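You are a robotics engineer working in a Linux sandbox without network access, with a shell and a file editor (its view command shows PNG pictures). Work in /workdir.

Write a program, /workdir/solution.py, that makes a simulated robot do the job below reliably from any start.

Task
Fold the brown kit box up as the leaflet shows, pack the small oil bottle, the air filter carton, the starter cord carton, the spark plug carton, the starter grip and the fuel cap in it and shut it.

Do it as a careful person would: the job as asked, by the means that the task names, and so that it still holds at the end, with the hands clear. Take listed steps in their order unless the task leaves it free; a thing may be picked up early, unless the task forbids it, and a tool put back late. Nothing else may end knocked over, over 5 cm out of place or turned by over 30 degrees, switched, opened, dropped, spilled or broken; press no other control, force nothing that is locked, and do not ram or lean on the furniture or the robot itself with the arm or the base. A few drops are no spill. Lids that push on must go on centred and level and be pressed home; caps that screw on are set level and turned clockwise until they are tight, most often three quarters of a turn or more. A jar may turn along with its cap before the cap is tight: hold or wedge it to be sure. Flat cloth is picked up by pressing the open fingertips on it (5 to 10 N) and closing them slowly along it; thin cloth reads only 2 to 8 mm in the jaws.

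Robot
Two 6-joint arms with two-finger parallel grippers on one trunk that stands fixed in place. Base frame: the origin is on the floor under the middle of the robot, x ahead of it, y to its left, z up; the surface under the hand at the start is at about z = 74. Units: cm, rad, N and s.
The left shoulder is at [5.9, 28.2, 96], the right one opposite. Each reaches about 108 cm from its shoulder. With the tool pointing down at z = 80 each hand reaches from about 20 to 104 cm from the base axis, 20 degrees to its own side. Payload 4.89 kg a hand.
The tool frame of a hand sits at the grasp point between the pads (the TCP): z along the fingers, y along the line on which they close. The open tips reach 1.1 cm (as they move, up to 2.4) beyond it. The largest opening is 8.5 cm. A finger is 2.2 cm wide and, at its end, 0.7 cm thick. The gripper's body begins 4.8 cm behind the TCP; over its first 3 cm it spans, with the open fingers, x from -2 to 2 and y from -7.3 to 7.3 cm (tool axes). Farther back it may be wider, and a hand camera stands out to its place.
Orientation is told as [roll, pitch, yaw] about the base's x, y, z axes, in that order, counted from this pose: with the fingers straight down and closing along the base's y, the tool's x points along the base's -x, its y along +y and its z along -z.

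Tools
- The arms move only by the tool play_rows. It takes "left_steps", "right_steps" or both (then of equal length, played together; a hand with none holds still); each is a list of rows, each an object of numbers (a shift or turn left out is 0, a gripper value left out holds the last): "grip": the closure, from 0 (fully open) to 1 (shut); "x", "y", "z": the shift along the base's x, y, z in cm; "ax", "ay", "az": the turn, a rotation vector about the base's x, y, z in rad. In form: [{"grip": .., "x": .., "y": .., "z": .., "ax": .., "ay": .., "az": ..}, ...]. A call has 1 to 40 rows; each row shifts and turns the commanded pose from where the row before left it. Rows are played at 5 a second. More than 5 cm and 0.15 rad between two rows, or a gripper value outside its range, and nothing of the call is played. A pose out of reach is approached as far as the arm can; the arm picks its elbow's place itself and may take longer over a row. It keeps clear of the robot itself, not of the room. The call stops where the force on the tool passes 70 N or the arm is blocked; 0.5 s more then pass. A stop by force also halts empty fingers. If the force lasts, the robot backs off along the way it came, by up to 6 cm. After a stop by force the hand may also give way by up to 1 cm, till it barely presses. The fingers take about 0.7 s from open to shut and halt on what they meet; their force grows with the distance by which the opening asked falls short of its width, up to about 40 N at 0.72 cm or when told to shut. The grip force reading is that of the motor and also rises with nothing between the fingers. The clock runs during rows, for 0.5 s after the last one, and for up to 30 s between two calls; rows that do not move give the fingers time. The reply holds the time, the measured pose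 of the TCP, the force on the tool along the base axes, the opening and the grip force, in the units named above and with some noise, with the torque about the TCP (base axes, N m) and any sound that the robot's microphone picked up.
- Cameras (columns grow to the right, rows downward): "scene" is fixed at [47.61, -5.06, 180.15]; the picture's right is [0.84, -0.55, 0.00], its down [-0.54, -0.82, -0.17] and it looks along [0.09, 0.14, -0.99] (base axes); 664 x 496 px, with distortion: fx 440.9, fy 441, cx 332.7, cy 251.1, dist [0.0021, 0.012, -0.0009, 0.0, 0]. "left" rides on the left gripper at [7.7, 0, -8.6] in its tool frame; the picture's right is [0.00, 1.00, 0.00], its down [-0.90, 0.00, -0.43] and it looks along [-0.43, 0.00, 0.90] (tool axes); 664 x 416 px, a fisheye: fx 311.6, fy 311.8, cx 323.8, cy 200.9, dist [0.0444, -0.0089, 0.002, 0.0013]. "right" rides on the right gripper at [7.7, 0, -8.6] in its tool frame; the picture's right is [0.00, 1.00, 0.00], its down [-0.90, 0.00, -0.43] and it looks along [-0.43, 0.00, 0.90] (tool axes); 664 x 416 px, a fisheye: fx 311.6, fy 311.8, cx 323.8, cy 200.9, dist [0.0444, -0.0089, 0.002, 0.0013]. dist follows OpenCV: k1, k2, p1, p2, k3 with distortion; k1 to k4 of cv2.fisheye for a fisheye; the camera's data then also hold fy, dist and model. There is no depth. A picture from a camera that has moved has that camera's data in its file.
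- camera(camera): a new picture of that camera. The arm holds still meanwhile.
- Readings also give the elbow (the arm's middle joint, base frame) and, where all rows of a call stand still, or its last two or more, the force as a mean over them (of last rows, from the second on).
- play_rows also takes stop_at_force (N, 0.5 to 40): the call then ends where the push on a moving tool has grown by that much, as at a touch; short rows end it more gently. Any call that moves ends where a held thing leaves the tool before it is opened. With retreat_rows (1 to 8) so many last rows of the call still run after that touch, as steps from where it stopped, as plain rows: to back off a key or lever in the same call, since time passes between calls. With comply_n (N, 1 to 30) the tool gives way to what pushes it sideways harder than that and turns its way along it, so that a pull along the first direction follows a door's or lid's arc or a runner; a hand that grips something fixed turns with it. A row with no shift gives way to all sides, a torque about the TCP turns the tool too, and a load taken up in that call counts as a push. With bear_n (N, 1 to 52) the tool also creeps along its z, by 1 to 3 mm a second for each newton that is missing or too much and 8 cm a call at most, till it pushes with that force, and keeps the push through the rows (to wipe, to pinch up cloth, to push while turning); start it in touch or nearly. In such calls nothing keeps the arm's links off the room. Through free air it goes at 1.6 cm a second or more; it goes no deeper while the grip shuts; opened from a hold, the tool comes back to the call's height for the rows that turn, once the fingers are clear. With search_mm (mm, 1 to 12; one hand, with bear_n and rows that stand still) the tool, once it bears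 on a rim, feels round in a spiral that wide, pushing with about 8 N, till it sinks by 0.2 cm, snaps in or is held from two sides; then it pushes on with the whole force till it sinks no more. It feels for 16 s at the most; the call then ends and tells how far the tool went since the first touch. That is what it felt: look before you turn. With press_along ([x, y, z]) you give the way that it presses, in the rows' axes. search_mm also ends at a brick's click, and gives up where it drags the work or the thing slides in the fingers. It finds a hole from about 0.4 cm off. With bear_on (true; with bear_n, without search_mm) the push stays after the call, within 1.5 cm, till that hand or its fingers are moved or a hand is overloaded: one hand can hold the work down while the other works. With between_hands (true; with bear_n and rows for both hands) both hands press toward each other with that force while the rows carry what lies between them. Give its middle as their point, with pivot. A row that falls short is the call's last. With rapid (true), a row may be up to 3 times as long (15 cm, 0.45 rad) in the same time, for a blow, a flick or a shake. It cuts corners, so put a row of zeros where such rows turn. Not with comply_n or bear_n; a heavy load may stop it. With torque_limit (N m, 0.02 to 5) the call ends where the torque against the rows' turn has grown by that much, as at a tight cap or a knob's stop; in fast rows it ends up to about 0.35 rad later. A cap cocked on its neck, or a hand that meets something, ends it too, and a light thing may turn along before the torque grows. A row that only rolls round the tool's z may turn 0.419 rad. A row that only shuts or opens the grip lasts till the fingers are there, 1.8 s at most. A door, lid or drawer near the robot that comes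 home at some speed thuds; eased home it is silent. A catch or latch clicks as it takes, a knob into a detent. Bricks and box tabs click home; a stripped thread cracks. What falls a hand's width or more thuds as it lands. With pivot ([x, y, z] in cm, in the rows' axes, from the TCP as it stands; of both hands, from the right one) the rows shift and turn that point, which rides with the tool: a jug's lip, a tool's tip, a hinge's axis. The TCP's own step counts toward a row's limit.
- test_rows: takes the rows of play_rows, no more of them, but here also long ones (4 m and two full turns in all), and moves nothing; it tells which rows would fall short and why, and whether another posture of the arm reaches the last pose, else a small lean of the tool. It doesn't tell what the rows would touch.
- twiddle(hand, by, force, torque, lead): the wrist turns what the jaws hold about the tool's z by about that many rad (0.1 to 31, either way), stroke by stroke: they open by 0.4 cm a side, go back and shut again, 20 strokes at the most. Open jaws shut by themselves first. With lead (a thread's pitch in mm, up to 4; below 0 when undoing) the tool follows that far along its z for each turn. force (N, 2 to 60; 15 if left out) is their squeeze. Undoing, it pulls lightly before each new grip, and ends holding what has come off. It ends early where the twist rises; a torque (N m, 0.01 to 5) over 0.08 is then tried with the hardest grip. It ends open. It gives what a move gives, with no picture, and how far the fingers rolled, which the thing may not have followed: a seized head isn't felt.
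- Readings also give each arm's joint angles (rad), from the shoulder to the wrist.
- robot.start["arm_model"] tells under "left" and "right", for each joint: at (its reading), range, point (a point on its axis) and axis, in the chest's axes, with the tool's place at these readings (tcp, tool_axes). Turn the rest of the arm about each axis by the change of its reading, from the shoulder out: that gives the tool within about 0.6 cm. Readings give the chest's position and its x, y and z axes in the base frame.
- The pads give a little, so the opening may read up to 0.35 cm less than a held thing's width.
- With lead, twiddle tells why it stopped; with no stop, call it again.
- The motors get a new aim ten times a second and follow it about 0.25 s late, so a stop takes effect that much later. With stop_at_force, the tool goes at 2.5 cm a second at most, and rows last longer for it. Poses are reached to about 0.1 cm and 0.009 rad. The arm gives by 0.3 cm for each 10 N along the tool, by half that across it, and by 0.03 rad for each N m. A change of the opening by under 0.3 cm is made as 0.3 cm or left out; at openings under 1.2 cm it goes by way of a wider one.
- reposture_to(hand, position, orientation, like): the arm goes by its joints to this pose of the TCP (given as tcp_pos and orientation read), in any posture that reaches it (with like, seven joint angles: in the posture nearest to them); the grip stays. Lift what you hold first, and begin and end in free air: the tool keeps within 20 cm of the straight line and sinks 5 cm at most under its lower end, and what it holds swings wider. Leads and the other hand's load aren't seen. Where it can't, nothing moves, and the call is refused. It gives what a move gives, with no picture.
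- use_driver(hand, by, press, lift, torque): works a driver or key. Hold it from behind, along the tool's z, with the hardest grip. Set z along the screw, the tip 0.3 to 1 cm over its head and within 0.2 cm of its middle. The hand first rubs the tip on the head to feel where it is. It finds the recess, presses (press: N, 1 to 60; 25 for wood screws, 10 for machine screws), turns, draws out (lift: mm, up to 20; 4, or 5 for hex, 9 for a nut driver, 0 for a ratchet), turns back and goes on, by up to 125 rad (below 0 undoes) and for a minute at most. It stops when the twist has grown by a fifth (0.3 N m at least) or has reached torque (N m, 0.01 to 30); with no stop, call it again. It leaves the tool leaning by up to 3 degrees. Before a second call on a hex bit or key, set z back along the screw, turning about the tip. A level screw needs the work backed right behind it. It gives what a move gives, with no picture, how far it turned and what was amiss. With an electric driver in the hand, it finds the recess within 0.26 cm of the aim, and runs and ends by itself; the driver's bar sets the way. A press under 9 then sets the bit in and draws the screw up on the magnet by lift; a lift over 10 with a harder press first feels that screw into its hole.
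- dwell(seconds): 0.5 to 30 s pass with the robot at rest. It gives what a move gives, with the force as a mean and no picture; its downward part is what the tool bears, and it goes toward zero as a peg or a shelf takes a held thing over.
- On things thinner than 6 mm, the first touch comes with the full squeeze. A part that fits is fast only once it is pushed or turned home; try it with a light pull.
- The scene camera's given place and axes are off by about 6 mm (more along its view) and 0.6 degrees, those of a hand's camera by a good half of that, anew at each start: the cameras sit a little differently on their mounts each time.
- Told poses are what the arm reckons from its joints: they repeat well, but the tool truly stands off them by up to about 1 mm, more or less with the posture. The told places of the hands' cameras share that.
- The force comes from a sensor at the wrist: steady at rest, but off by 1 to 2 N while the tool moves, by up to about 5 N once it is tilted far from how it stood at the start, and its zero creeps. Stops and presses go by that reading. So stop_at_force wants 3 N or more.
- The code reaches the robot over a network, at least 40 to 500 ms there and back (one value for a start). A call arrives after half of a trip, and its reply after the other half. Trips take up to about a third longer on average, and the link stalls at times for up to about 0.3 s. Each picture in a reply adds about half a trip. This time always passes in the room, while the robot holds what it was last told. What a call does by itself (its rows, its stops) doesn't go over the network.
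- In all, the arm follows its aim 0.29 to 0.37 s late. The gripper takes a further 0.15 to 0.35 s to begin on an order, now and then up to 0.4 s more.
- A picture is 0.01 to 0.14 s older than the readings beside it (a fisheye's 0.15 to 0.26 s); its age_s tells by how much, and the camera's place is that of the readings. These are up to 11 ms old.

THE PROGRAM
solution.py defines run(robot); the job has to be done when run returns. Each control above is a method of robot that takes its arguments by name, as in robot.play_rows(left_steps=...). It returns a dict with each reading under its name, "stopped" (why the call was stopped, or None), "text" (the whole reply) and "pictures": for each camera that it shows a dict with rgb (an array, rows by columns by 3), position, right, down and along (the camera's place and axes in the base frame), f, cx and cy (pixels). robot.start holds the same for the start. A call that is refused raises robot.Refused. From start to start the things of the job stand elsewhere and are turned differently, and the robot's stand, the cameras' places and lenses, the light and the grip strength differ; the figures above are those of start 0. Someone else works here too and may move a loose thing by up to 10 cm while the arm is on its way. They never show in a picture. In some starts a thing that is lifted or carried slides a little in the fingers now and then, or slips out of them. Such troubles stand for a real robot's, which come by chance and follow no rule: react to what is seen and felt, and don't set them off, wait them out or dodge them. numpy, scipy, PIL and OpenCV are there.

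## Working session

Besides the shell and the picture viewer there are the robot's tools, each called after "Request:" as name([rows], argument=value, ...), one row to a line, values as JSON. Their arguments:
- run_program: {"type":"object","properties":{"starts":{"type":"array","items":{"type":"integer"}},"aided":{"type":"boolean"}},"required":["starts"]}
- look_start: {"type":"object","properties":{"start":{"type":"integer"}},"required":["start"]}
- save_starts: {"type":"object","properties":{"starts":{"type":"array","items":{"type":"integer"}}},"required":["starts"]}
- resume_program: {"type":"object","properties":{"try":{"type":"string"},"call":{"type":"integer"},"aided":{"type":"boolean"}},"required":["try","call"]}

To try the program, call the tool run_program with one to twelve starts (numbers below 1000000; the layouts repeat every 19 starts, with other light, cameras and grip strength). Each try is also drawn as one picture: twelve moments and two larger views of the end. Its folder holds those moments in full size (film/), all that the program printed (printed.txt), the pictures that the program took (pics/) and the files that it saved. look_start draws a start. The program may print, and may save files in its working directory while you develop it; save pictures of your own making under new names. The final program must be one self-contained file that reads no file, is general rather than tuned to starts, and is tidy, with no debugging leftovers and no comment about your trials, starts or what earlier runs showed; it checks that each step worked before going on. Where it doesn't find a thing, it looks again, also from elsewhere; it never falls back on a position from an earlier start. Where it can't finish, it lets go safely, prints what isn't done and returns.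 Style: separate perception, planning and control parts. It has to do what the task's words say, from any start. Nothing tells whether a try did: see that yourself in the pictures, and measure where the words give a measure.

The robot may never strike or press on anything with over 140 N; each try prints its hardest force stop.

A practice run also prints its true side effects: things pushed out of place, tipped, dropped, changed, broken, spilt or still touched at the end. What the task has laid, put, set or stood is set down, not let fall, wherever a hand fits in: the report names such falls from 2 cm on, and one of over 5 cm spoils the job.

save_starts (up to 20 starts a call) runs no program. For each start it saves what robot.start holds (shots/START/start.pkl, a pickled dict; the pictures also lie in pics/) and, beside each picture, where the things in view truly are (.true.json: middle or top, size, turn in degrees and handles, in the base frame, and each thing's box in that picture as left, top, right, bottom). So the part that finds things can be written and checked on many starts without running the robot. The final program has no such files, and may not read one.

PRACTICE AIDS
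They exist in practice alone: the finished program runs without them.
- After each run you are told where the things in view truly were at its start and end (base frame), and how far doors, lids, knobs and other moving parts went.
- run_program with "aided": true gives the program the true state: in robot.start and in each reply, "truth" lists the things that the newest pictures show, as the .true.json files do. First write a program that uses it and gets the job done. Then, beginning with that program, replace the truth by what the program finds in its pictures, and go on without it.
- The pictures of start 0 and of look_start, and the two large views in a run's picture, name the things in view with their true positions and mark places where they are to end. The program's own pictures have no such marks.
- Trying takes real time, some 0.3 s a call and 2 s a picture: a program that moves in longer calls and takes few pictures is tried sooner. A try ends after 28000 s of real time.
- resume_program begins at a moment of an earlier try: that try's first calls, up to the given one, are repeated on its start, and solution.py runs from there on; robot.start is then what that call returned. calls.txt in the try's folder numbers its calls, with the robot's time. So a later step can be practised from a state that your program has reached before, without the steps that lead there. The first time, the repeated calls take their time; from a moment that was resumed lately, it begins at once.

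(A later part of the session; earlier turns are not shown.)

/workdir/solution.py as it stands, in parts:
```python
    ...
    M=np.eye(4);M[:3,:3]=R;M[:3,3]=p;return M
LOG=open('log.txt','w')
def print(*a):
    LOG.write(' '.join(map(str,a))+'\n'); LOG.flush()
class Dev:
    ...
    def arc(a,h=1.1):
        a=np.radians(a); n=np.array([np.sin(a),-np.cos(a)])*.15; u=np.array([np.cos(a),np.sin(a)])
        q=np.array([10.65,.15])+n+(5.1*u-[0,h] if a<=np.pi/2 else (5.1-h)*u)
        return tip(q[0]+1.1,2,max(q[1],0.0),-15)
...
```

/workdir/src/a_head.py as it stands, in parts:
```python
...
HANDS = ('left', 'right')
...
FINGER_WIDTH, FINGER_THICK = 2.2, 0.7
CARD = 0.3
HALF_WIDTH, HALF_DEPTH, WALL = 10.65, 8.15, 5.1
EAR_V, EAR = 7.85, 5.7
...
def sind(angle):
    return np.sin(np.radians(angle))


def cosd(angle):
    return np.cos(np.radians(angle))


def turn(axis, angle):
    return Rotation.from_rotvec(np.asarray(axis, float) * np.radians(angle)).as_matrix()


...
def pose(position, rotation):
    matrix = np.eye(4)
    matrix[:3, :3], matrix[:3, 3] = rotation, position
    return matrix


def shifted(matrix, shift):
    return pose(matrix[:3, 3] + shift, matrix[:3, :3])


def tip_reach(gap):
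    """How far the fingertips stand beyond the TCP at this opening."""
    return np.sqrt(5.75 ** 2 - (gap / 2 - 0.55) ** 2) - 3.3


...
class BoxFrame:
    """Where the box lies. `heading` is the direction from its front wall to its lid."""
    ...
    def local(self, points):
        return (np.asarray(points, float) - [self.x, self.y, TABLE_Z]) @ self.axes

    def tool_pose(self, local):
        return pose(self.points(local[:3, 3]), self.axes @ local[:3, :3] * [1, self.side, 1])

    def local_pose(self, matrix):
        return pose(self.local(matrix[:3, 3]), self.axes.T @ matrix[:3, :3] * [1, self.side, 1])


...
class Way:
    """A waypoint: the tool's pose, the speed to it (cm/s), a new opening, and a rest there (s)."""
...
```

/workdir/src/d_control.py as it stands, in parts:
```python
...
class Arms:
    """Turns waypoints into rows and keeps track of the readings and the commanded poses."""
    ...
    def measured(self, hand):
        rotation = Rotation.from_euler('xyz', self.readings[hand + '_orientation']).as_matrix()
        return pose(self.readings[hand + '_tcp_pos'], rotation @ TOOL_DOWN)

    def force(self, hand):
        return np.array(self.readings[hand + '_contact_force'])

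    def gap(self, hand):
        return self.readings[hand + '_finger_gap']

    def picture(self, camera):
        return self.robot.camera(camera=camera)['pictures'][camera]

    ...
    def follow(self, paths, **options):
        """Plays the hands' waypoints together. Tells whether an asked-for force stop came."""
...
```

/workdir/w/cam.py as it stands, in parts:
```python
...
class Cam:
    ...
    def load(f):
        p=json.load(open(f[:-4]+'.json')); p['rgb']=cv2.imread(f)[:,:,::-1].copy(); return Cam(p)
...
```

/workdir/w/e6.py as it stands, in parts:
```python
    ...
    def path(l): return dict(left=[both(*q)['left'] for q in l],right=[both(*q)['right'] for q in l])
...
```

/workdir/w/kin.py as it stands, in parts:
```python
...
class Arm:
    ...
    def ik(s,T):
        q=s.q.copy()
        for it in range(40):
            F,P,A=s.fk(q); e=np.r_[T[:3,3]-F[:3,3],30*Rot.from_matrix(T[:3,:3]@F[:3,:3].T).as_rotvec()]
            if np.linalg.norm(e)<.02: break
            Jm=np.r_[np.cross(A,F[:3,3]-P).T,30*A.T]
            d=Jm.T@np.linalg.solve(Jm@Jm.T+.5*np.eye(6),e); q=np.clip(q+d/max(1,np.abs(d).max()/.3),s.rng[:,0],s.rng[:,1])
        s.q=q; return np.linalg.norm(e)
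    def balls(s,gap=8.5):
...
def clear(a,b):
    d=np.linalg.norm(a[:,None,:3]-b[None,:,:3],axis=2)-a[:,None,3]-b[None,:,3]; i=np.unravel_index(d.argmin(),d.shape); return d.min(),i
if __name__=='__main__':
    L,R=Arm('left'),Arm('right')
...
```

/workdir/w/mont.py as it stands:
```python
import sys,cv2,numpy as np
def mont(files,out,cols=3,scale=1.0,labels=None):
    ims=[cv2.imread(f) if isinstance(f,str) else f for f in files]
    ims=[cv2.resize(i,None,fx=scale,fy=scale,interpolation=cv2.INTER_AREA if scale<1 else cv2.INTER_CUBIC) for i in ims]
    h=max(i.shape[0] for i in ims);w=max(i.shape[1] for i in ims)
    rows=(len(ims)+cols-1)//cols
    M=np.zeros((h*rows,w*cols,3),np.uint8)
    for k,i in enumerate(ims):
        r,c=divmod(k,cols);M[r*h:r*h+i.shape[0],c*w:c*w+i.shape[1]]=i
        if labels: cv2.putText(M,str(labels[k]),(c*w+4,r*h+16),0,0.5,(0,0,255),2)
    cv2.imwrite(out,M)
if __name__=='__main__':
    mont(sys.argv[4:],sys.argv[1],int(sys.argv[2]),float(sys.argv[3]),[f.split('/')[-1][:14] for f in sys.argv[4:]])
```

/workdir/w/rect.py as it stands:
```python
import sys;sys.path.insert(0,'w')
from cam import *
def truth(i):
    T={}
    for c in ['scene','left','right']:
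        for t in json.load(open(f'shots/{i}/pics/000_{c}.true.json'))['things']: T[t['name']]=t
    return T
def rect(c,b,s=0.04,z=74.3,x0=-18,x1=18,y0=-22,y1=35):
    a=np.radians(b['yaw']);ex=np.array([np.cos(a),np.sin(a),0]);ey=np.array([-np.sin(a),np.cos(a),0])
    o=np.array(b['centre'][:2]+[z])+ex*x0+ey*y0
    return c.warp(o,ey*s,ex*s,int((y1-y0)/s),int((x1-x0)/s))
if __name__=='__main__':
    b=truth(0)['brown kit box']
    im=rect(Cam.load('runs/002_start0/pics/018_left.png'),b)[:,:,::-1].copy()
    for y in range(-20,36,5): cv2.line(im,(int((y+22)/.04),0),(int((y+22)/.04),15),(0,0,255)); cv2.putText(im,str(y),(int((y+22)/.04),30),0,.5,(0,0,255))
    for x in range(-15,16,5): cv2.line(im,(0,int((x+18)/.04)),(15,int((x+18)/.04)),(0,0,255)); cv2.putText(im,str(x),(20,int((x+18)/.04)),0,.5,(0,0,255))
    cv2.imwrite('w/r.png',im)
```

View /workdir/w/leaf011.png

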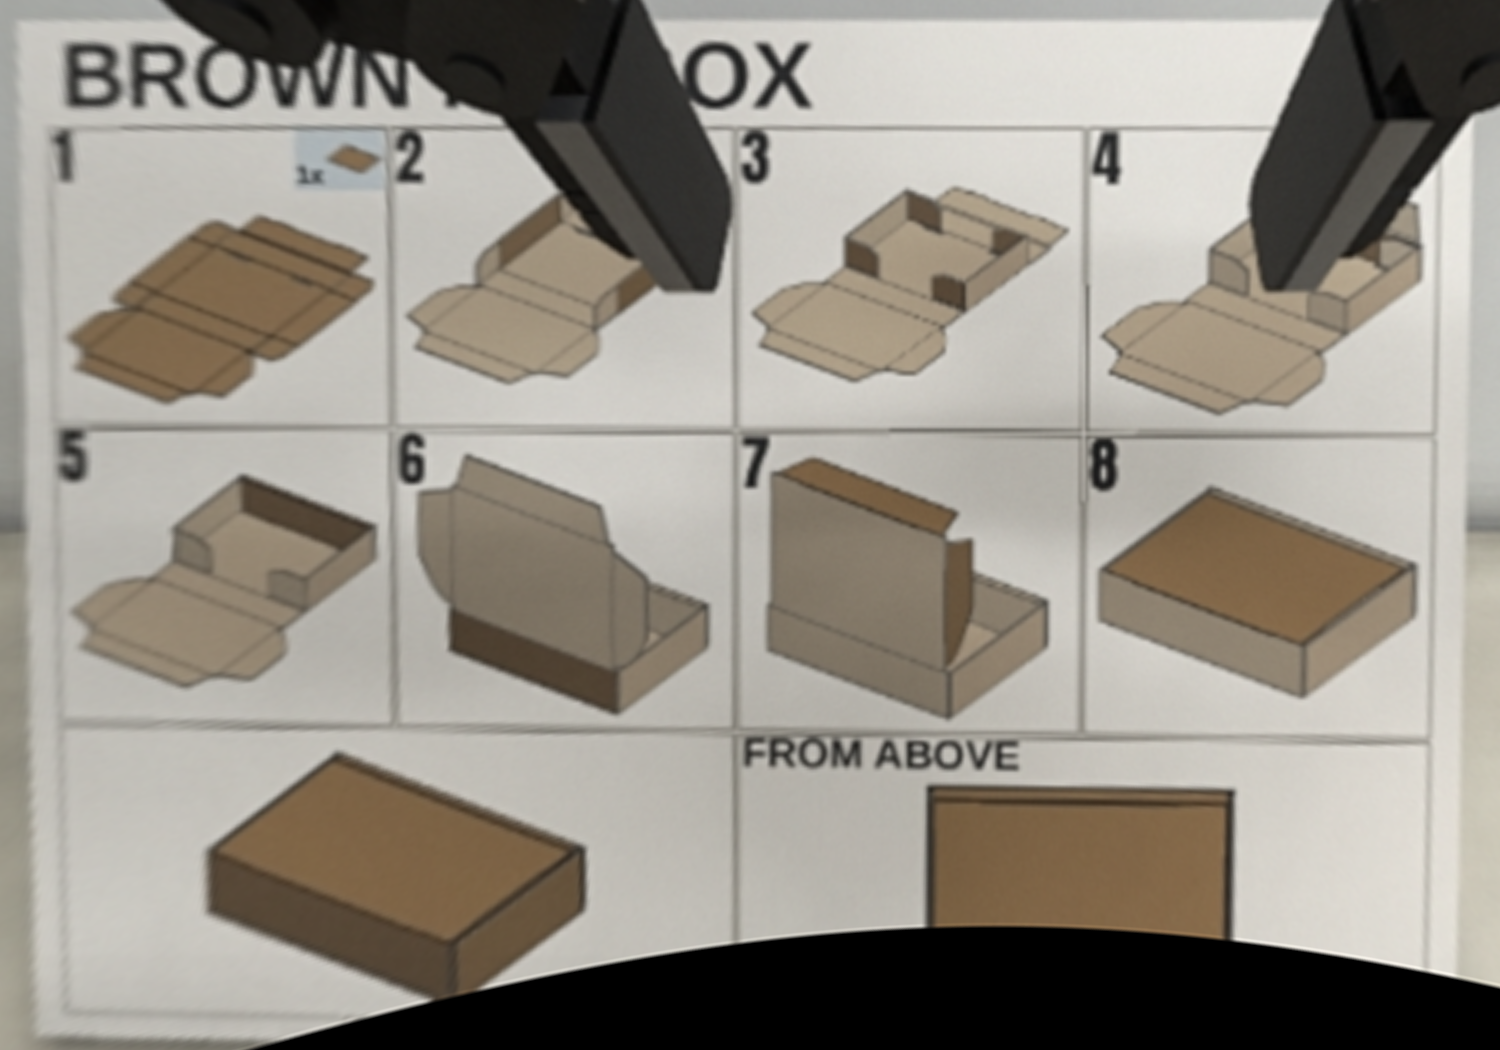

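View /workdir/w/r.png

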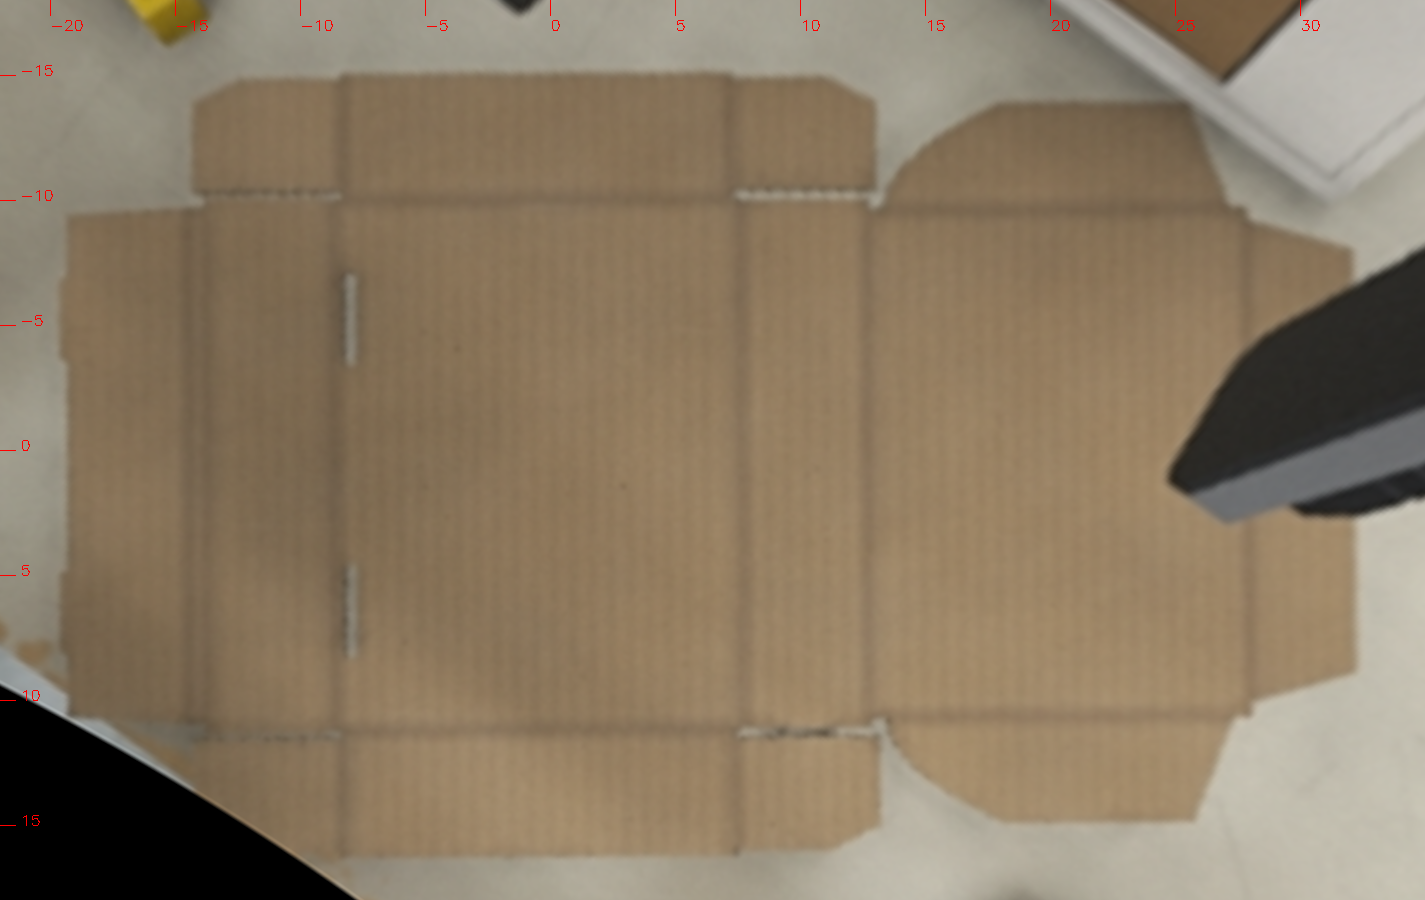

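```bash
cd /workdir; cat > src/c_plan.py <<'EOF'


# ----------------------------------------------------------------------------
# Planning: waypoints in the box frame
# ----------------------------------------------------------------------------

def heading(angle):
    return np.array([cosd(angle), sind(angle), 0.0])


def hand_down(camera, lean=0.0, toward=0.0):
    """Fingers down and the camera at the heading `camera`, then leant toward another heading."""
    x = heading(camera)
    upright = np.column_stack([x, np.cross(-W, x), -W])
    return turn(np.cross(W, heading(toward)), lean) @ upright


def half_span(rotation, direction, gap=0.0):
    """How far the fingertips spread from their middle in a direction."""
    x, y, _ = np.abs(direction @ rotation)
    return x * FINGER_WIDTH / 2 + y * (gap / 2 + FINGER_THICK)


def tips_at(point, rotation, gap=0.0):
    """The pose that has the fingertips' middle over a point and their lowest corner at its height."""
    middle = np.asarray(point, float) + W * half_span(rotation, W, gap)
    return pose(middle - rotation[:, 2] * tip_reach(gap), rotation)


@dataclass(frozen=True)
class Panel:
    """A panel that hinges at `crease` (on the table) and lies along `out` while it is flat."""
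    crease: np.ndarray
    out: np.ndarray
    length: float

    def finger(self, rotation, outward, height):
        """Shut fingers with their leading face this far out from the crease."""
        return tips_at(self.crease + self.out * (outward + half_span(rotation, self.out)) + W * height, rotation)

    def rub_up(self, rotation, angle, presses):
        """Presses on the flat panel's edge and takes it up by friction; `presses` shorten the arc."""
        ways = [Way(self.finger(rotation, self.length + 0.6, 0.0), 10), Way(self.finger(rotation, self.length - presses[0], 0.0), 3)]
        for step in np.linspace(0, angle, 7)[1:]:
            radius = self.length - np.interp(step, np.linspace(0, angle, len(presses)), presses)
            ways.append(Way(self.finger(rotation, radius * cosd(step), radius * sind(step)), 4))
        return ways

    def push_at(self, rotation, angle, overlap, press=0.0):
        """The pose that holds the panel at an angle, with the fingers reaching below its edge."""
        reach = self.length if angle <= 90 else self.length - overlap
        outward = reach * cosd(angle) + CARD / 2 * sind(angle) - press
        height = CARD / 2 * (1 - cosd(angle)) + reach * sind(angle) - (overlap if angle <= 90 else 0)
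        return self.finger(rotation, outward, max(height, 0.0))

    def push_over(self, rotation, start, end, overlap=1.1):
        """Follows the edge of a panel that stands a little open already."""
        angles = np.linspace(start, end, int((end - start) / 11) + 2)
        return [Way(self.push_at(rotation, angle, overlap, np.interp(angle, [29, 75], [0.35, 0])), 7.5) for angle in angles]

    def ease_off(self, rotation, start, end, overlap=1.1):
        return [Way(self.push_at(rotation, angle, overlap), 10) for angle in np.linspace(start, end, 5)[1:]]


def side_panel(su, v):
    return Panel(np.array([su * HALF_WIDTH, v, 0.0]), su * U, WALL)


def above(matrix, height):
    """The same pose with the TCP at this height."""
    return shifted(matrix, W * (height - matrix[2, 3]))


def plan_hold(point, rotation, press=0.9):
    """Bears down on the card with shut fingers."""
    touch = tips_at(np.r_[point, CARD], rotation)
    return [Way(above(touch, 11), gap=0.0), Way(shifted(touch, W * 0.6)), Way(shifted(touch, -W * press), 5)]


def plan_ear(su, sv):
    """Sweeps an ear round with one finger and pinches it flat on its side, so that it sets square."""
    rotation, gap, radius, height = hand_down(90 * sv), 4.5, 3.0, 2.8
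    hinge = np.array([su * (HALF_WIDTH + 0.5), sv * EAR_V, height])

    def sweeping(angle, outside=0.0):
        corner = radius * np.array([-sind(angle), cosd(angle)]) + CARD / 2 * np.array([cosd(angle), sind(angle)])
        across = corner[0] + outside + gap / 2 + (FINGER_THICK if angle < 90 else 0)
        return tips_at(hinge + [su * across, sv * (corner[1] + FINGER_WIDTH / 2), 0], rotation, gap)

    def pinching(width):
        return tips_at([su * (HALF_WIDTH + 0.45 - 0.5 + (width - 1.2) * 0.2), sv * (EAR_V - 2.3), height], rotation, width)

    start = sweeping(0, 2.2)
    ways = [Way(above(start, 10), gap=gap), Way(start)]
    ways += [Way(sweeping(angle), 8) for angle in (0, 20, 40, 60, 80, 100, 120, 135)]
    ways += [Way(pinching(3.0), 5, gap=3.0, rest=0.4), Way(pinching(1.2), 5, gap=1.2, rest=2.0)]
    ways += [Way(pinching(gap), 5, gap=gap, rest=0.4), Way(above(pinching(gap), 10))]
    return ways
EOF
cat > src/dev.py <<'EOF'


# ---------------------------------------------------------------- development only
np.set_printoptions(precision=2, suppress=True, linewidth=200)
LOG = open('log.txt', 'w')
def log(*a):
    LOG.write(' '.join(map(str, a)) + '\n'); LOG.flush()
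class Spy:
    """Wraps the robot, logs every call and keeps the truth."""
    def __init__(s, robot):
        s.r = robot; s.start = robot.start; s.Refused = robot.Refused; s.n = 0; s.truth = {}; s.frame = None; s.last = {}; s.tag = ''; s.note(robot.start)
    def note(s, r):
        s.fresh = {t['name'].replace('brown kit box ', ''): t for t in r.get('truth', [])}; s.truth.update(s.fresh)
    def true_frame(s):
        b = s.truth['brown kit box']; return BoxFrame(b['centre'][0], b['centre'][1], b['yaw'] + 90)
    def angles(s):
        now = {(''.join(w[0] for w in n.split()) if ' ' in n else n): round(t['now']) for n, t in s.fresh.items() if 'now' in t}
        b = s.fresh.get('brown kit box')
        if b: now['box'] = (b['centre'][0], b['centre'][1], b['centre'][2], b['yaw'], b['tilt'])
        o = ' '.join(f'{k}={v}' for k, v in now.items() if s.last.get(k, 0) != v); s.last.update(now); return o
    def __getattr__(s, name):
        def call(**kw):
            r = getattr(s.r, name)(**kw); s.n += 1
            if name == 'test_rows': return r
            s.note(r); o = f'#{s.n} {s.tag}'; s.tag = ''
            if name == 'camera': o += ' shot ' + kw['camera']
            else:
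                o += f" {r['t']:.0f}s"
                for h in HANDS:
                    if h + '_steps' in kw or name == 'dwell':
                        p, F = np.array(r[h + '_tcp_pos']), np.array(r[h + '_contact_force'])
                        if s.frame: p, F = s.frame.local(p), F @ s.frame.axes
                        o += f" {h[0].upper()}({p[0]:.1f},{p[1]:.1f},{p[2]:.1f}) F({F[0]:.0f},{F[1]:.0f},{F[2]:.0f}) g{r[h + '_finger_gap']:.1f}"
                extra = [l for l in r['text'].split('\n') if l.strip() and not l.startswith(('t:', 'left_', 'right_', 'chest', 'stopped', 'stops so far')) and 'joints allow' not in l]
                if r['stopped'] or extra: o += ' !! ' + (r['stopped'] or '')[:100] + ' / '.join(extra)[:200]
            log(o, s.angles()); return r
        return call
class X:
    def __init__(s, robot):
        s.spy = Spy(robot); s.arms = Arms(s.spy); s.sync()
    def sync(s):
        s.frame = s.spy.frame = s.spy.true_frame(); s.F, s.L = s.frame.front_hand, s.frame.lid_hand
    def go(s, tag='', split=0, **kw):
        paths = {h: kw.pop(k) for k, h in (('F', s.F), ('L', s.L)) if k in kw}
        paths = {h: [Way(s.frame.tool_pose(w.pose), w.speed, w.gap, w.rest) for w in ws] for h, ws in paths.items()}
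        if split:
            for i in range(0, max(map(len, paths.values())), split):
                s.spy.tag = f'{tag}{i}'; s.arms.follow({h: p[i:i + split] for h, p in paths.items()}, **kw)
            return
        s.spy.tag = tag
        return s.arms.follow(paths, **kw)
    def at(s, k): return s.frame.local_pose(s.arms.aim[getattr(s, k)])
    def up(s, k, h=11): return Way(above(s.at(k), h))
    def shot(s, c): return s.arms.picture(getattr(s, c, c))
EOF
cat > w/mk.sh <<'EOF'
cd /workdir; cat src/a_head.py $(ls src/b_*.py 2>/dev/null) src/c_plan.py src/d_control.py $(ls src/e_*.py 2>/dev/null) src/dev.py w/$1 > solution.py
EOF
cat > w/lg.sh <<'EOF'
R=$(ls -d /workdir/runs/* | tail -${1:-1} | head -1); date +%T; echo $R; cat $R/log.txt | cut -c1-${2:-220}
EOF
cat > w/fake.py <<'EOF'
"""dry run: python w/fake.py START  -> reach and clearance of solution.py's calls"""
import sys,pickle,json,os,numpy as np
sys.path.insert(0,'/workdir/w')
from kin import Arm,clear,Rot
from rect import truth
class Fake:
    class Refused(Exception): pass
    def __init__(s,i,verbose=True):
        s.start=pickle.load(open(f'/workdir/shots/{i}/start.pkl','rb')); s.start['truth']=list(truth(i).values()); s.v=verbose
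        s.arm={h:Arm(h) for h in('left','right')}; s.T={}; s.g={}; s.t=0; s.n=0; s.worst=[]
        for h in s.arm:
            T=np.eye(4);T[:3,3]=s.start[h+'_tcp_pos'];T[:3,:3]=Rot.from_euler('xyz',s.start[h+'_orientation']).as_matrix()@np.diag([-1,1,-1]);s.T[h]=T;s.g[h]=8.5;s.arm[h].ik(T)
    def reply(s):
        r=dict(t=s.t,stopped=None,text='',truth=s.start['truth'])
        for h in s.arm:
            r[h+'_tcp_pos']=s.T[h][:3,3].tolist(); r[h+'_orientation']=Rot.from_matrix(s.T[h][:3,:3]@np.diag([-1,1,-1])).as_euler('xyz').tolist(); r[h+'_contact_force']=[0,0,20]; r[h+'_finger_gap']=s.g[h]
        return r
    def play_rows(s,left_steps=None,right_steps=None,**kw):
        s.n+=1; S={h:r for h,r in(('left',left_steps),('right',right_steps)) if r}; N=len(next(iter(S.values()))); c=(99,);e=0;j7=0;low=99
        for k in range(N):
            for h,rows in S.items():
                r=rows[k]; d=np.array([r.get(a,0) for a in('x','y','z','ax','ay','az')]); assert np.linalg.norm(d[:3])<=5.001 and np.linalg.norm(d[3:])<=.1501,d
                s.T[h][:3,3]+=d[:3]; s.T[h][:3,:3]=Rot.from_rotvec(d[3:]).as_matrix()@s.T[h][:3,:3]
                if 'grip' in r: s.g[h]=8.5*(1-r['grip'])
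                e=max(e,s.arm[h].ik(s.T[h])); j7=max(j7,abs(s.arm[h].q[5]))
            B=[s.arm[h].balls(s.g[h]) for h in s.arm]; q=clear(*B); c=min(c,(round(q[0],1),k,tuple(map(int,q[1])))); low=min(low,min((b[:-8,2]-b[:-8,3]).min() for b in B)-74)
        s.t+=N*.2+.8; s.worst.append((c[0],e))
        if s.v and (c[0]<6 or e>.1 or j7>2.8 or low<1.5): print(f'call {s.n}: clear {c} reach {e:.1f} j7 {j7:.2f} low {low:.1f}')
        return s.reply()
    def dwell(s,seconds): s.n+=1; s.t+=seconds; return s.reply()
    def camera(s,camera): s.n+=1; return dict(pictures=s.start['pictures'],truth=s.start['truth'])
if __name__=='__main__':
    os.chdir('/workdir'); f=Fake(int(sys.argv[1])); src=open('solution.py').read().replace("'log.txt'","'/tmp/log.txt'"); import types; m=types.ModuleType('sol'); sys.modules['sol']=m; exec(src,m.__dict__); m.run(f); print('calls',f.n,'time',f.t)
EOF
cat > w/f1.py <<'EOF'
def sides(x):
    R=hand_down(0); far,near=side_panel(-1,0),side_panel(1,0)
    a,b=far.rub_up(R,47,[.55,.55,.65,.75]),near.rub_up(R,47,[.55,.55,.65,.75])
    x.go('to',F=[Way(above(a[0].pose,8),gap=0.)],L=[Way(above(b[0].pose,8),gap=0.)])
    x.go('squeeze',F=a,L=b)
    x.go('back',F=[Way(far.finger(R,6,3),7),Way(far.finger(R,6,9))],L=[Way(near.finger(R,6,3),7),Way(near.finger(R,6,9))])
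    x.sync()
    Rw=hand_down(90,15,90)
    x.go('turn',L=[Way(above(side_panel(1,2.5).push_at(Rw,12,1.1,-1.2),11))])
    x.go('hold',F=plan_hold([0,-.5],hand_down(-90,35,-90)))
    for su in (1,-1):
        p=side_panel(su,2.5); st=p.push_at(Rw,12,1.1,-1.2)
        w=p.push_over(Rw,12,130)
        x.go('side',L=[Way(above(st,11)),Way(st)]+w[:4])
        x.go('side',L=w[4:]+[Way(w[-1].pose,rest=3)])
        w=p.ease_off(Rw,130,62)
        x.go('ease',L=w+[Way(above(w[-1].pose,11))])
def ears(x,sv,k):
    for su in (-1,1):
        w=plan_ear(su,sv)
        x.go('sweep',**{k:w[:10]}); x.go('pinch',**{k:w[10:12]}); x.go('off',**{k:w[12:]})
def run(robot):
    x=X(robot); sides(x); x.shot('F'); ears(x,1,'L'); x.shot('F')
    x.go('swap',F=[x.up('F',12),Way(tips_at([0,-14,10],hand_down(-90)))])
    x.go('hold',L=plan_hold([0,2],hand_down(90,25,90))); x.shot('L')
    ears(x,-1,'F'); x.shot('L')
    x.go('away',F=[Way(tips_at([0,-22,12],hand_down(0)),gap=0.)]); x.shot('scene'); x.shot('F')
EOF
sh w/mk.sh f1.py; python w/fake.py 1
```

```text
call 9: clear (np.float64(4.5), 3, (25, 31)) reach 0.0 j7 1.30 low 2.8
calls 32 time 82.79999999999998
```

```bash
cd /workdir; python - <<'EOF'
s=open('w/f1.py').read()
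s=s.replace("        x.go('side',L=[Way(above(st,11)),Way(st)]+w[:4])","        x.go('side',L=([Way(tips_at([0,6,8],Rw))] if su<0 else [])+[Way(above(st,11)),Way(st)]+w[:4])")
open('w/f1.py','w').write(s)
EOF
sh w/mk.sh f1.py; python w/fake.py 1
```

```text
calls 32 time 82.99999999999999
```

Request:
run_program(starts=[1], aided=true)

```text
start 1: the program ran to its end; ended at 87 s after 32 calls; force stops 0; side effects: kit box is still touched; picture: runs/014_start1/film.png
truly, at the start (base frame, cm): brown kit box middle [68.8, 8.1, 74.1], turned -176.0 degrees; small oil bottle middle [52.2, -22.7, 75.0], turned 149.0 degrees; brown kit box inside top [68.8, 8.0, 74.3], turned -176.0 degrees; air filter carton middle [66.3, 44.5, 75.0], turned 85.0 degrees; starter cord carton middle [68.0, 34.6, 75.0], turned 164.0 degrees; spark plug carton middle [53.7, 37.6, 75.1], turned 40.0 degrees; starter grip middle [59.1, -34.7, 74.9], turned 82.0 degrees; fuel cap middle [86.4, -24.9, 75.0], turned 152.0 degrees; brown kit box lid flap middle [70.9, -22.5, 74.1], turned to 0.0 degrees (shut 90.0, open 0.0); brown kit box right lid wing middle [58.1, -13.9, 74.1], turned to 0.0 degrees (shut 90.0, open 0.0); brown kit box lid middle [70.2, -12.7, 74.1], turned to 0.0 degrees (shut 90.0, open 0.0); brown kit box left lid wing middle [82.4, -12.2, 74.1], turned to 0.0 degrees (shut 90.0, open 0.0); brown kit box inner wall middle [67.7, 24.6, 74.1], turned to -0.0 degrees (shut 90.0, open 0.0); brown kit box back wall middle [69.5, -2.6, 74.1], turned to -0.0 degrees (shut 90.0, open 0.0); brown kit box right back ear middle [56.3, -3.4, 74.1], turned to 0.0 degrees (shut 90.0, open 0.0); brown kit box wall top middle [67.9, 21.7, 74.1], turned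 to -0.0 degrees (shut 90.0, open 0.0)
truly, at the end (base frame, cm): brown kit box middle [68.9, 8.2, 74.1], turned -176.0 degrees; small oil bottle middle [52.2, -22.7, 75.0], turned 149.0 degrees; brown kit box inside top [69.0, 8.1, 74.3], turned -176.0 degrees; air filter carton middle [66.3, 44.5, 75.0], turned 85.0 degrees; starter cord carton middle [68.0, 34.6, 75.0], turned 164.0 degrees; spark plug carton middle [53.7, 37.6, 75.1], turned 40.0 degrees; starter grip middle [59.1, -34.7, 74.9], turned 82.0 degrees; fuel cap middle [86.4, -24.9, 75.0], turned 152.0 degrees; brown kit box back wall middle [69.7, -2.5, 74.1], turned to 0.1 degrees (shut 90.0, open 0.0); brown kit box right back ear middle [60.2, 0.0, 77.7], turned to 93.8 degrees (shut 90.0, open 0.0); brown kit box left back ear middle [78.6, 1.3, 77.6], turned to 94.9 degrees (shut 90.0, open 0.0); brown kit box right side middle [57.1, 7.4, 76.4], turned to 62.7 degrees (shut 90.0, open 0.0); brown kit box left side middle [80.6, 9.0, 76.5], turned to 65.5 degrees (shut 90.0, open 0.0); brown kit box right front ear middle [59.2, 15.2, 77.8], turned to 94.2 degrees (shut 90.0, open 0.0); brown kit box front wall middle [68.2, 18.9, 74.2], turned to 0.1 degrees (shut 90.0, open 0.0); brown kit box left front ear middle [77.5, 16.5, 77.7], turned to 93.2 degrees (shut 90.0, open 0.0)
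truly, parts that move: brown kit box lid flap turns from 90 (shut) to 0 (open) degrees: 0 at the start, 0 to 0 on the way, 0 at the end; brown kit box right lid wing turns from 90 (shut) to 0 (open) degrees: 0 at the start, 0 to 0 on the way, 0 at the end; brown kit box lid turns from 90 (shut) to 0 (open) degrees: 0 at the start, 0 to 0 on the way, 0 at the end; brown kit box left lid wing turns from 90 (shut) to 0 (open) degrees: 0 at the start, 0 to 0 on the way, 0 at the end; brown kit box inner wall turns from 90 (shut) to 0 (open) degrees: -0 at the start, -0 to -0 on the way, 0 at the end; brown kit box back wall turns from 90 (shut) to 0 (open) degrees: -0 at the start, -0 to 0.1 on the way, 0.1 at the end; brown kit box right back ear turns from 90 (shut) to 0 (open) degrees: 0 at the start, 0 to 168.5 on the way, 93.8 at the end; brown kit box wall top turns from 90 (shut) to 0 (open) degrees: -0 at the start, -0 to -0 on the way, 0 at the end
```

```bash
cd /workdir; sh w/lg.sh
```

```text
06:36:39
/workdir/runs/014_start1
#1 to 3s L(-17.5,-0.0,8.1) F(-0,-0,0) g0.0 R(17.4,-0.0,8.0) F(-0,0,0) g0.0 box=(68.8, 8.1, 74.1, -176.0, 0)
#2 squeeze 6s L(-15.3,-0.1,6.3) F(-13,-1,8) g0.0 R(15.3,-0.1,5.9) F(19,1,11) g0.0 rs=42 ls=47 box=(68.9, 8.2, 74.1, -176.0, 0)
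#3 back 8s L(-17.8,0.0,11.4) F(0,-0,0) g0.0 R(17.8,0.0,11.4) F(0,0,0) g0.0 ls=20 rs=16 box=(68.8, 8.2, 74.2, -176.0, 0)
#4 turn 11s R(17.6,3.2,11.0) F(-1,-0,0) g0.0 
#5 hold 15s L(-0.1,-1.9,2.8) F(8,-1,22) g0.0 box=(68.8, 8.2, 74.1, -176.0, 0)
#6 side 17s R(15.2,3.1,5.0) F(4,-0,-1) g0.0 rs=46 box=(69.1, 8.3, 74.1, -176.0, 0)
#7 side 23s R(9.0,3.1,6.0) F(2,-1,1) g0.0 rs=122
#8 ease 25s R(13.9,3.2,10.9) F(-1,-0,-0) g0.0 rs=68
#9 side 29s R(-15.0,3.3,5.2) F(-6,3,1) g0.0 ls=55 box=(68.9, 8.2, 74.1, -176.0, 0)
#10 side 35s R(-8.9,3.2,6.0) F(-3,-0,0) g0.0 ls=128
#11 ease 37s R(-13.8,3.2,11.0) F(-1,-0,-0) g0.0 ls=72
#12  shot left 
#13 sweep 41s R(-11.2,6.9,5.0) F(1,0,1) g4.5 lbe=130 ls=71
#14 pinch 45s R(-10.7,5.6,5.2) F(-1,-0,-0) g1.0 lbe=170 ls=86
#15 off 47s R(-11.3,5.6,10.0) F(-0,-0,-0) g4.5 lbe=96 ls=66
#16 sweep 52s R(11.3,7.0,4.9) F(-0,0,0) g4.6 rbe=131 rs=69 lbe=95
#17 pinch 56s R(10.6,5.6,5.2) F(1,-0,1) g1.2 rbe=168 rs=83
#18 off 58s R(11.4,5.6,9.9) F(1,0,-0) g4.5 rbe=95 rs=62
#19  shot left rbe=94
#20 swap 61s L(0.0,-14.0,12.5) F(-0,0,1) g0.0 
#21 hold 63s R(-0.0,3.0,2.9) F(4,-0,19) g0.0 
#22  shot right 
#23 sweep 67s L(-11.1,-6.9,4.9) F(0,-1,1) g4.5 lfe=130 ls=75
#24 pinch 71s L(-10.6,-5.6,5.2) F(-1,-0,0) g1.1 lfe=168 ls=87
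#25 off 73s L(-11.2,-5.6,10.0) F(-0,-0,0) g4.5 lfe=94 ls=66
#26 sweep 77s L(11.2,-6.9,5.0) F(-0,-1,1) g4.5 rfe=132 rs=71
#27 pinch 81s L(10.6,-5.6,5.2) F(0,-1,1) g1.1 rfe=170 rs=83 lfe=93
#28 off 83s L(11.3,-5.6,10.0) F(-0,-0,0) g4.5 rfe=95 rs=63
#29  shot right 
#30 away 86s L(0.0,-22.0,14.5) F(0,-0,0) g0.0 rfe=94
#31  shot scene 
#32  shot left 
```

View /workdir/runs/014_start1/film.png

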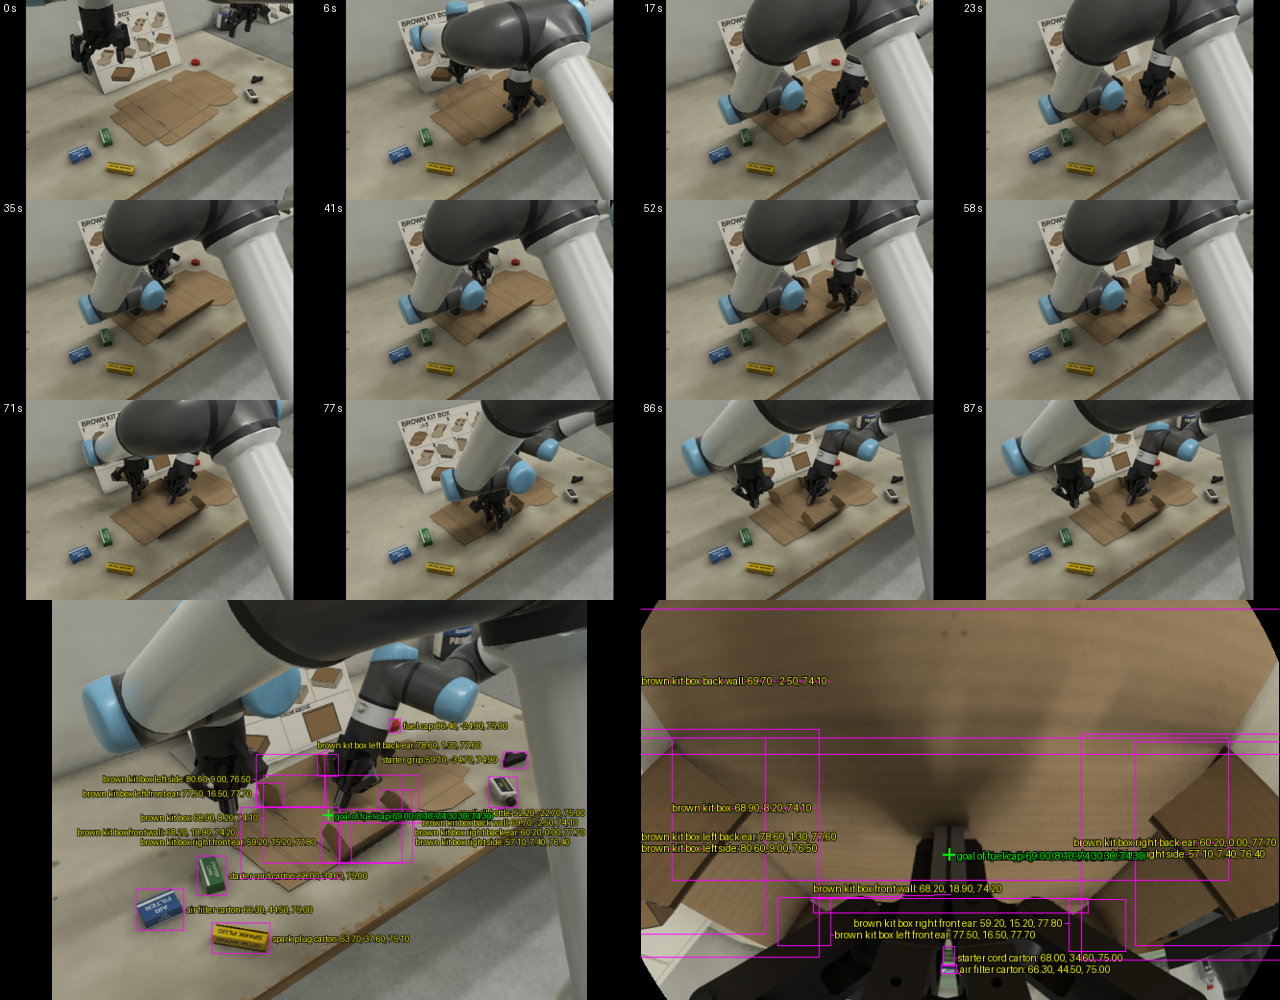

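```bash
cd /workdir; ls runs/014_start1/pics; python w/mont.py w/m1.png 3 0.8 runs/014_start1/pics/0[1-9]*.png runs/014_start1/pics/00[1-9]*.png 2>/dev/null || python w/mont.py w/m1.png 3 0.8 $(ls runs/014_start1/pics/*.png | grep -v 000_)
```

```text
000_left.json
000_left.png
000_right.json
000_right.png
000_scene.json
000_scene.png
018_left.json
018_left.png
029_left.json
029_left.png
033_right.json
033_right.png
043_right.json
043_right.png
045_scene.json
045_scene.png
046_left.json
046_left.png
```

View /workdir/w/m1.png

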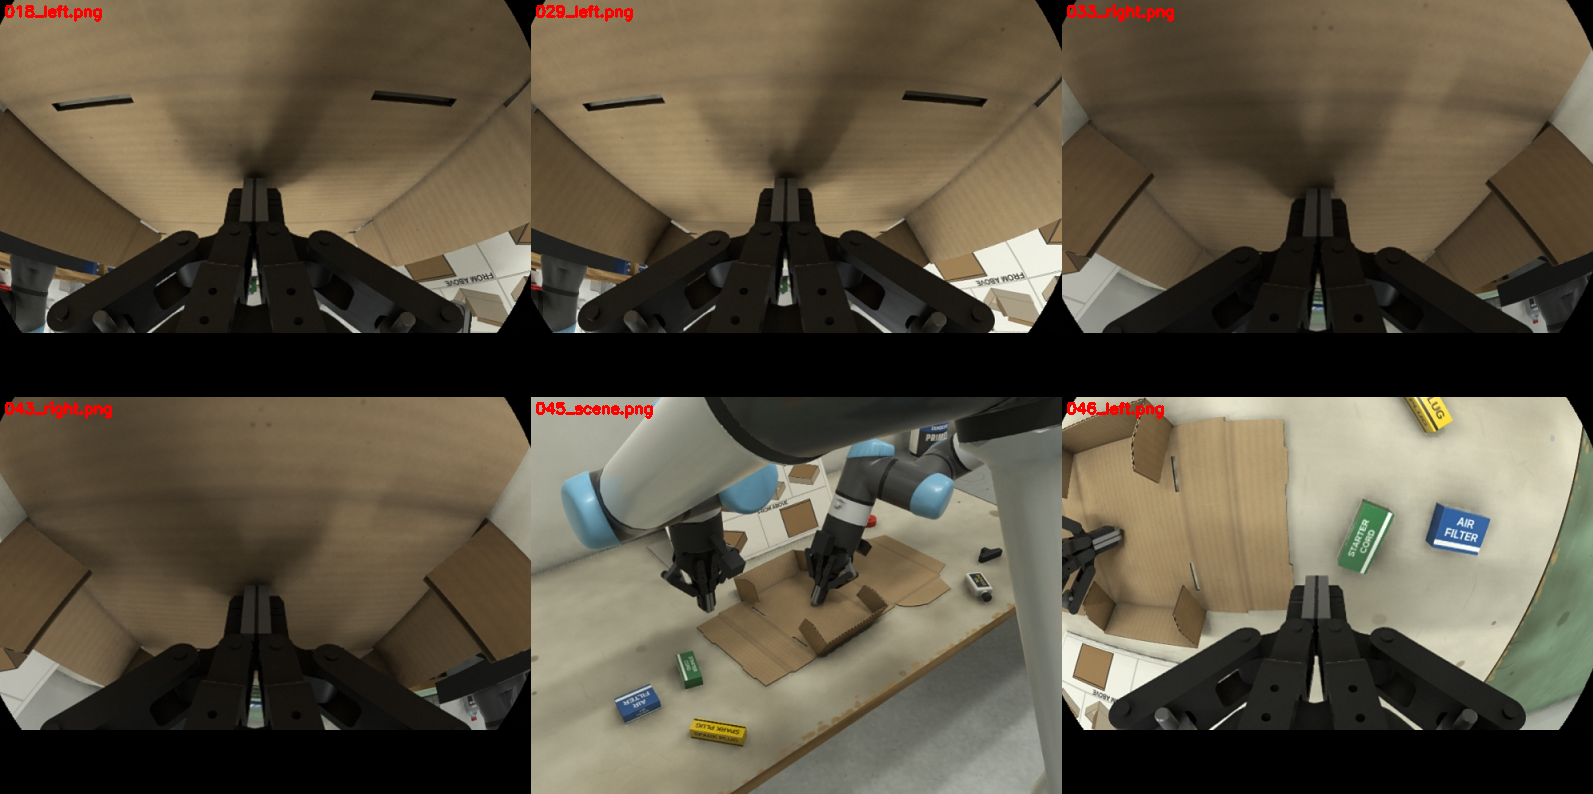

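```bash
cd /workdir; cat > w/f2.py <<'EOF'
def run(robot):
    x=X(robot)
    R=hand_down(0); p=Panel(np.array([0,-HALF_DEPTH,0.]),-V,10.75)
    w=p.rub_up(R,45,[.55,.7,1.0,1.1,1.2])
    x.go('to',F=[Way(above(w[0].pose,6),gap=0.),w[0]])
    x.go('lift',F=w[1:],split=1)
    x.shot('F')
    w=p.push_over(R,45,85,1.1)
    x.go('back',F=[Way(p.finger(R,11.5,3),6)])
    x.shot('scene')
EOF
sh w/mk.sh f2.py
```

```text
(no output)
```

Request:
resume_program(try="runs/014_start1", call=32, aided=true)

```text
start 1: the program ran to its end; ended at 99 s after 11 calls; force stops 0; side effects: kit box is still touched; picture: runs/015_start1/film.png
truly, at the start (base frame, cm): brown kit box middle [68.8, 8.1, 74.1], turned -176.0 degrees; small oil bottle middle [52.2, -22.7, 75.0], turned 149.0 degrees; brown kit box inside top [68.8, 8.0, 74.3], turned -176.0 degrees; air filter carton middle [66.3, 44.5, 75.0], turned 85.0 degrees; starter cord carton middle [68.0, 34.6, 75.0], turned 164.0 degrees; spark plug carton middle [53.7, 37.6, 75.1], turned 40.0 degrees; starter grip middle [59.1, -34.7, 74.9], turned 82.0 degrees; fuel cap middle [86.4, -24.9, 75.0], turned 152.0 degrees; brown kit box lid flap middle [70.9, -22.5, 74.1], turned to 0.0 degrees (shut 90.0, open 0.0); brown kit box right lid wing middle [58.1, -13.9, 74.1], turned to 0.0 degrees (shut 90.0, open 0.0); brown kit box lid middle [70.2, -12.7, 74.1], turned to 0.0 degrees (shut 90.0, open 0.0); brown kit box left lid wing middle [82.4, -12.2, 74.1], turned to 0.0 degrees (shut 90.0, open 0.0); brown kit box inner wall middle [67.7, 24.6, 74.1], turned to -0.0 degrees (shut 90.0, open 0.0); brown kit box back wall middle [69.5, -2.6, 74.1], turned to -0.0 degrees (shut 90.0, open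 0.0); brown kit box right back ear middle [56.3, -3.4, 74.1], turned to 0.0 degrees (shut 90.0, open 0.0); brown kit box wall top middle [67.9, 21.7, 74.1], turned to -0.0 degrees (shut 90.0, open 0.0)
truly, at the end (base frame, cm): brown kit box middle [69.0, 8.2, 74.1], turned -176.0 degrees; small oil bottle middle [52.2, -22.7, 75.0], turned 149.0 degrees; brown kit box inside top [69.0, 8.0, 74.3], turned -176.0 degrees; air filter carton middle [66.3, 44.5, 75.0], turned 85.0 degrees; starter cord carton middle [68.0, 34.6, 75.0], turned 164.0 degrees; spark plug carton middle [53.7, 37.6, 75.1], turned 40.0 degrees; fuel cap middle [86.4, -24.9, 75.0], turned 152.0 degrees; brown kit box inner wall middle [67.9, 24.6, 74.3], turned to -1.6 degrees (shut 90.0, open 0.0); brown kit box back wall middle [69.7, -2.5, 74.1], turned to 0.1 degrees (shut 90.0, open 0.0); brown kit box wall top middle [68.1, 21.8, 74.2], turned to 3.3 degrees (shut 90.0, open 0.0); brown kit box right back ear middle [60.2, -0.1, 77.7], turned to 93.7 degrees (shut 90.0, open 0.0); brown kit box left back ear middle [78.6, 1.2, 77.6], turned to 94.9 degrees (shut 90.0, open 0.0); brown kit box front wall middle [68.3, 18.9, 74.2], turned to 0.0 degrees (shut 90.0, open 0.0); brown kit box right side middle [57.2, 7.4, 76.4], turned to 62.7 degrees (shut 90.0, open 0.0); brown kit box left side middle [80.7, 9.0, 76.5], turned to 65.5 degrees (shut 90.0, open 0.0); brown kit box right front ear middle [59.3, 15.1, 77.8], turned to 94.1 degrees (shut 90.0, open 0.0)
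truly, parts that move: brown kit box lid flap turns from 90 (shut) to 0 (open) degrees: 0 at the start, 0 to 0 on the way, 0 at the end; brown kit box right lid wing turns from 90 (shut) to 0 (open) degrees: 0 at the start, 0 to 0 on the way, 0 at the end; brown kit box lid turns from 90 (shut) to 0 (open) degrees: 0 at the start, 0 to 0 on the way, 0 at the end; brown kit box left lid wing turns from 90 (shut) to 0 (open) degrees: 0 at the start, 0 to 0 on the way, 0 at the end; brown kit box inner wall turns from 90 (shut) to 0 (open) degrees: -0 at the start, -1.6 to 14.3 on the way, -1.6 at the end; brown kit box back wall turns from 90 (shut) to 0 (open) degrees: -0 at the start, -0 to 0.1 on the way, 0.1 at the end; brown kit box right back ear turns from 90 (shut) to 0 (open) degrees: 0 at the start, 0 to 168.5 on the way, 93.7 at the end; brown kit box wall top turns from 90 (shut) to 0 (open) degrees: -0 at the start, -0 to 18.5 on the way, 3.3 at the end
```

```bash
cd /workdir; sh w/lg.sh
```

```text
06:40:47
/workdir/runs/015_start1
#1 to 88s L(-0.1,-20.2,2.4) F(0,-0,1) g0.0 rbe=94 lbe=95 rs=63 ls=66 box=(68.9, 8.2, 74.1, -176.0, 0)
#2 lift0 90s L(-0.0,-19.4,2.4) F(1,-8,2) g0.0 box=(69.0, 8.2, 74.1, -176.0, 0)
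#3 lift1 91s L(-0.1,-19.2,3.7) F(-0,-9,0) g0.0 iw=3 wt=4 fw=3
#4 lift2 92s L(-0.1,-18.8,5.0) F(-0,-10,2) g0.0 iw=8 wt=9 fw=6
#5 lift3 93s L(-0.1,-18.2,6.2) F(1,-10,3) g0.0 iw=13 wt=13 fw=9
#6 lift4 94s L(-0.0,-17.6,7.4) F(-1,-9,2) g0.0 iw=14 wt=18 fw=13
#7 lift5 96s L(-0.0,-16.5,8.3) F(0,-0,0) g0.0 iw=-2 wt=3 fw=0
#8 lift6 97s L(-0.0,-15.7,9.2) F(0,-1,0) g0.0 
#9  shot left 
#10 back 99s L(-0.0,-20.4,5.4) F(0,-0,1) g0.0 
#11  shot scene 
```

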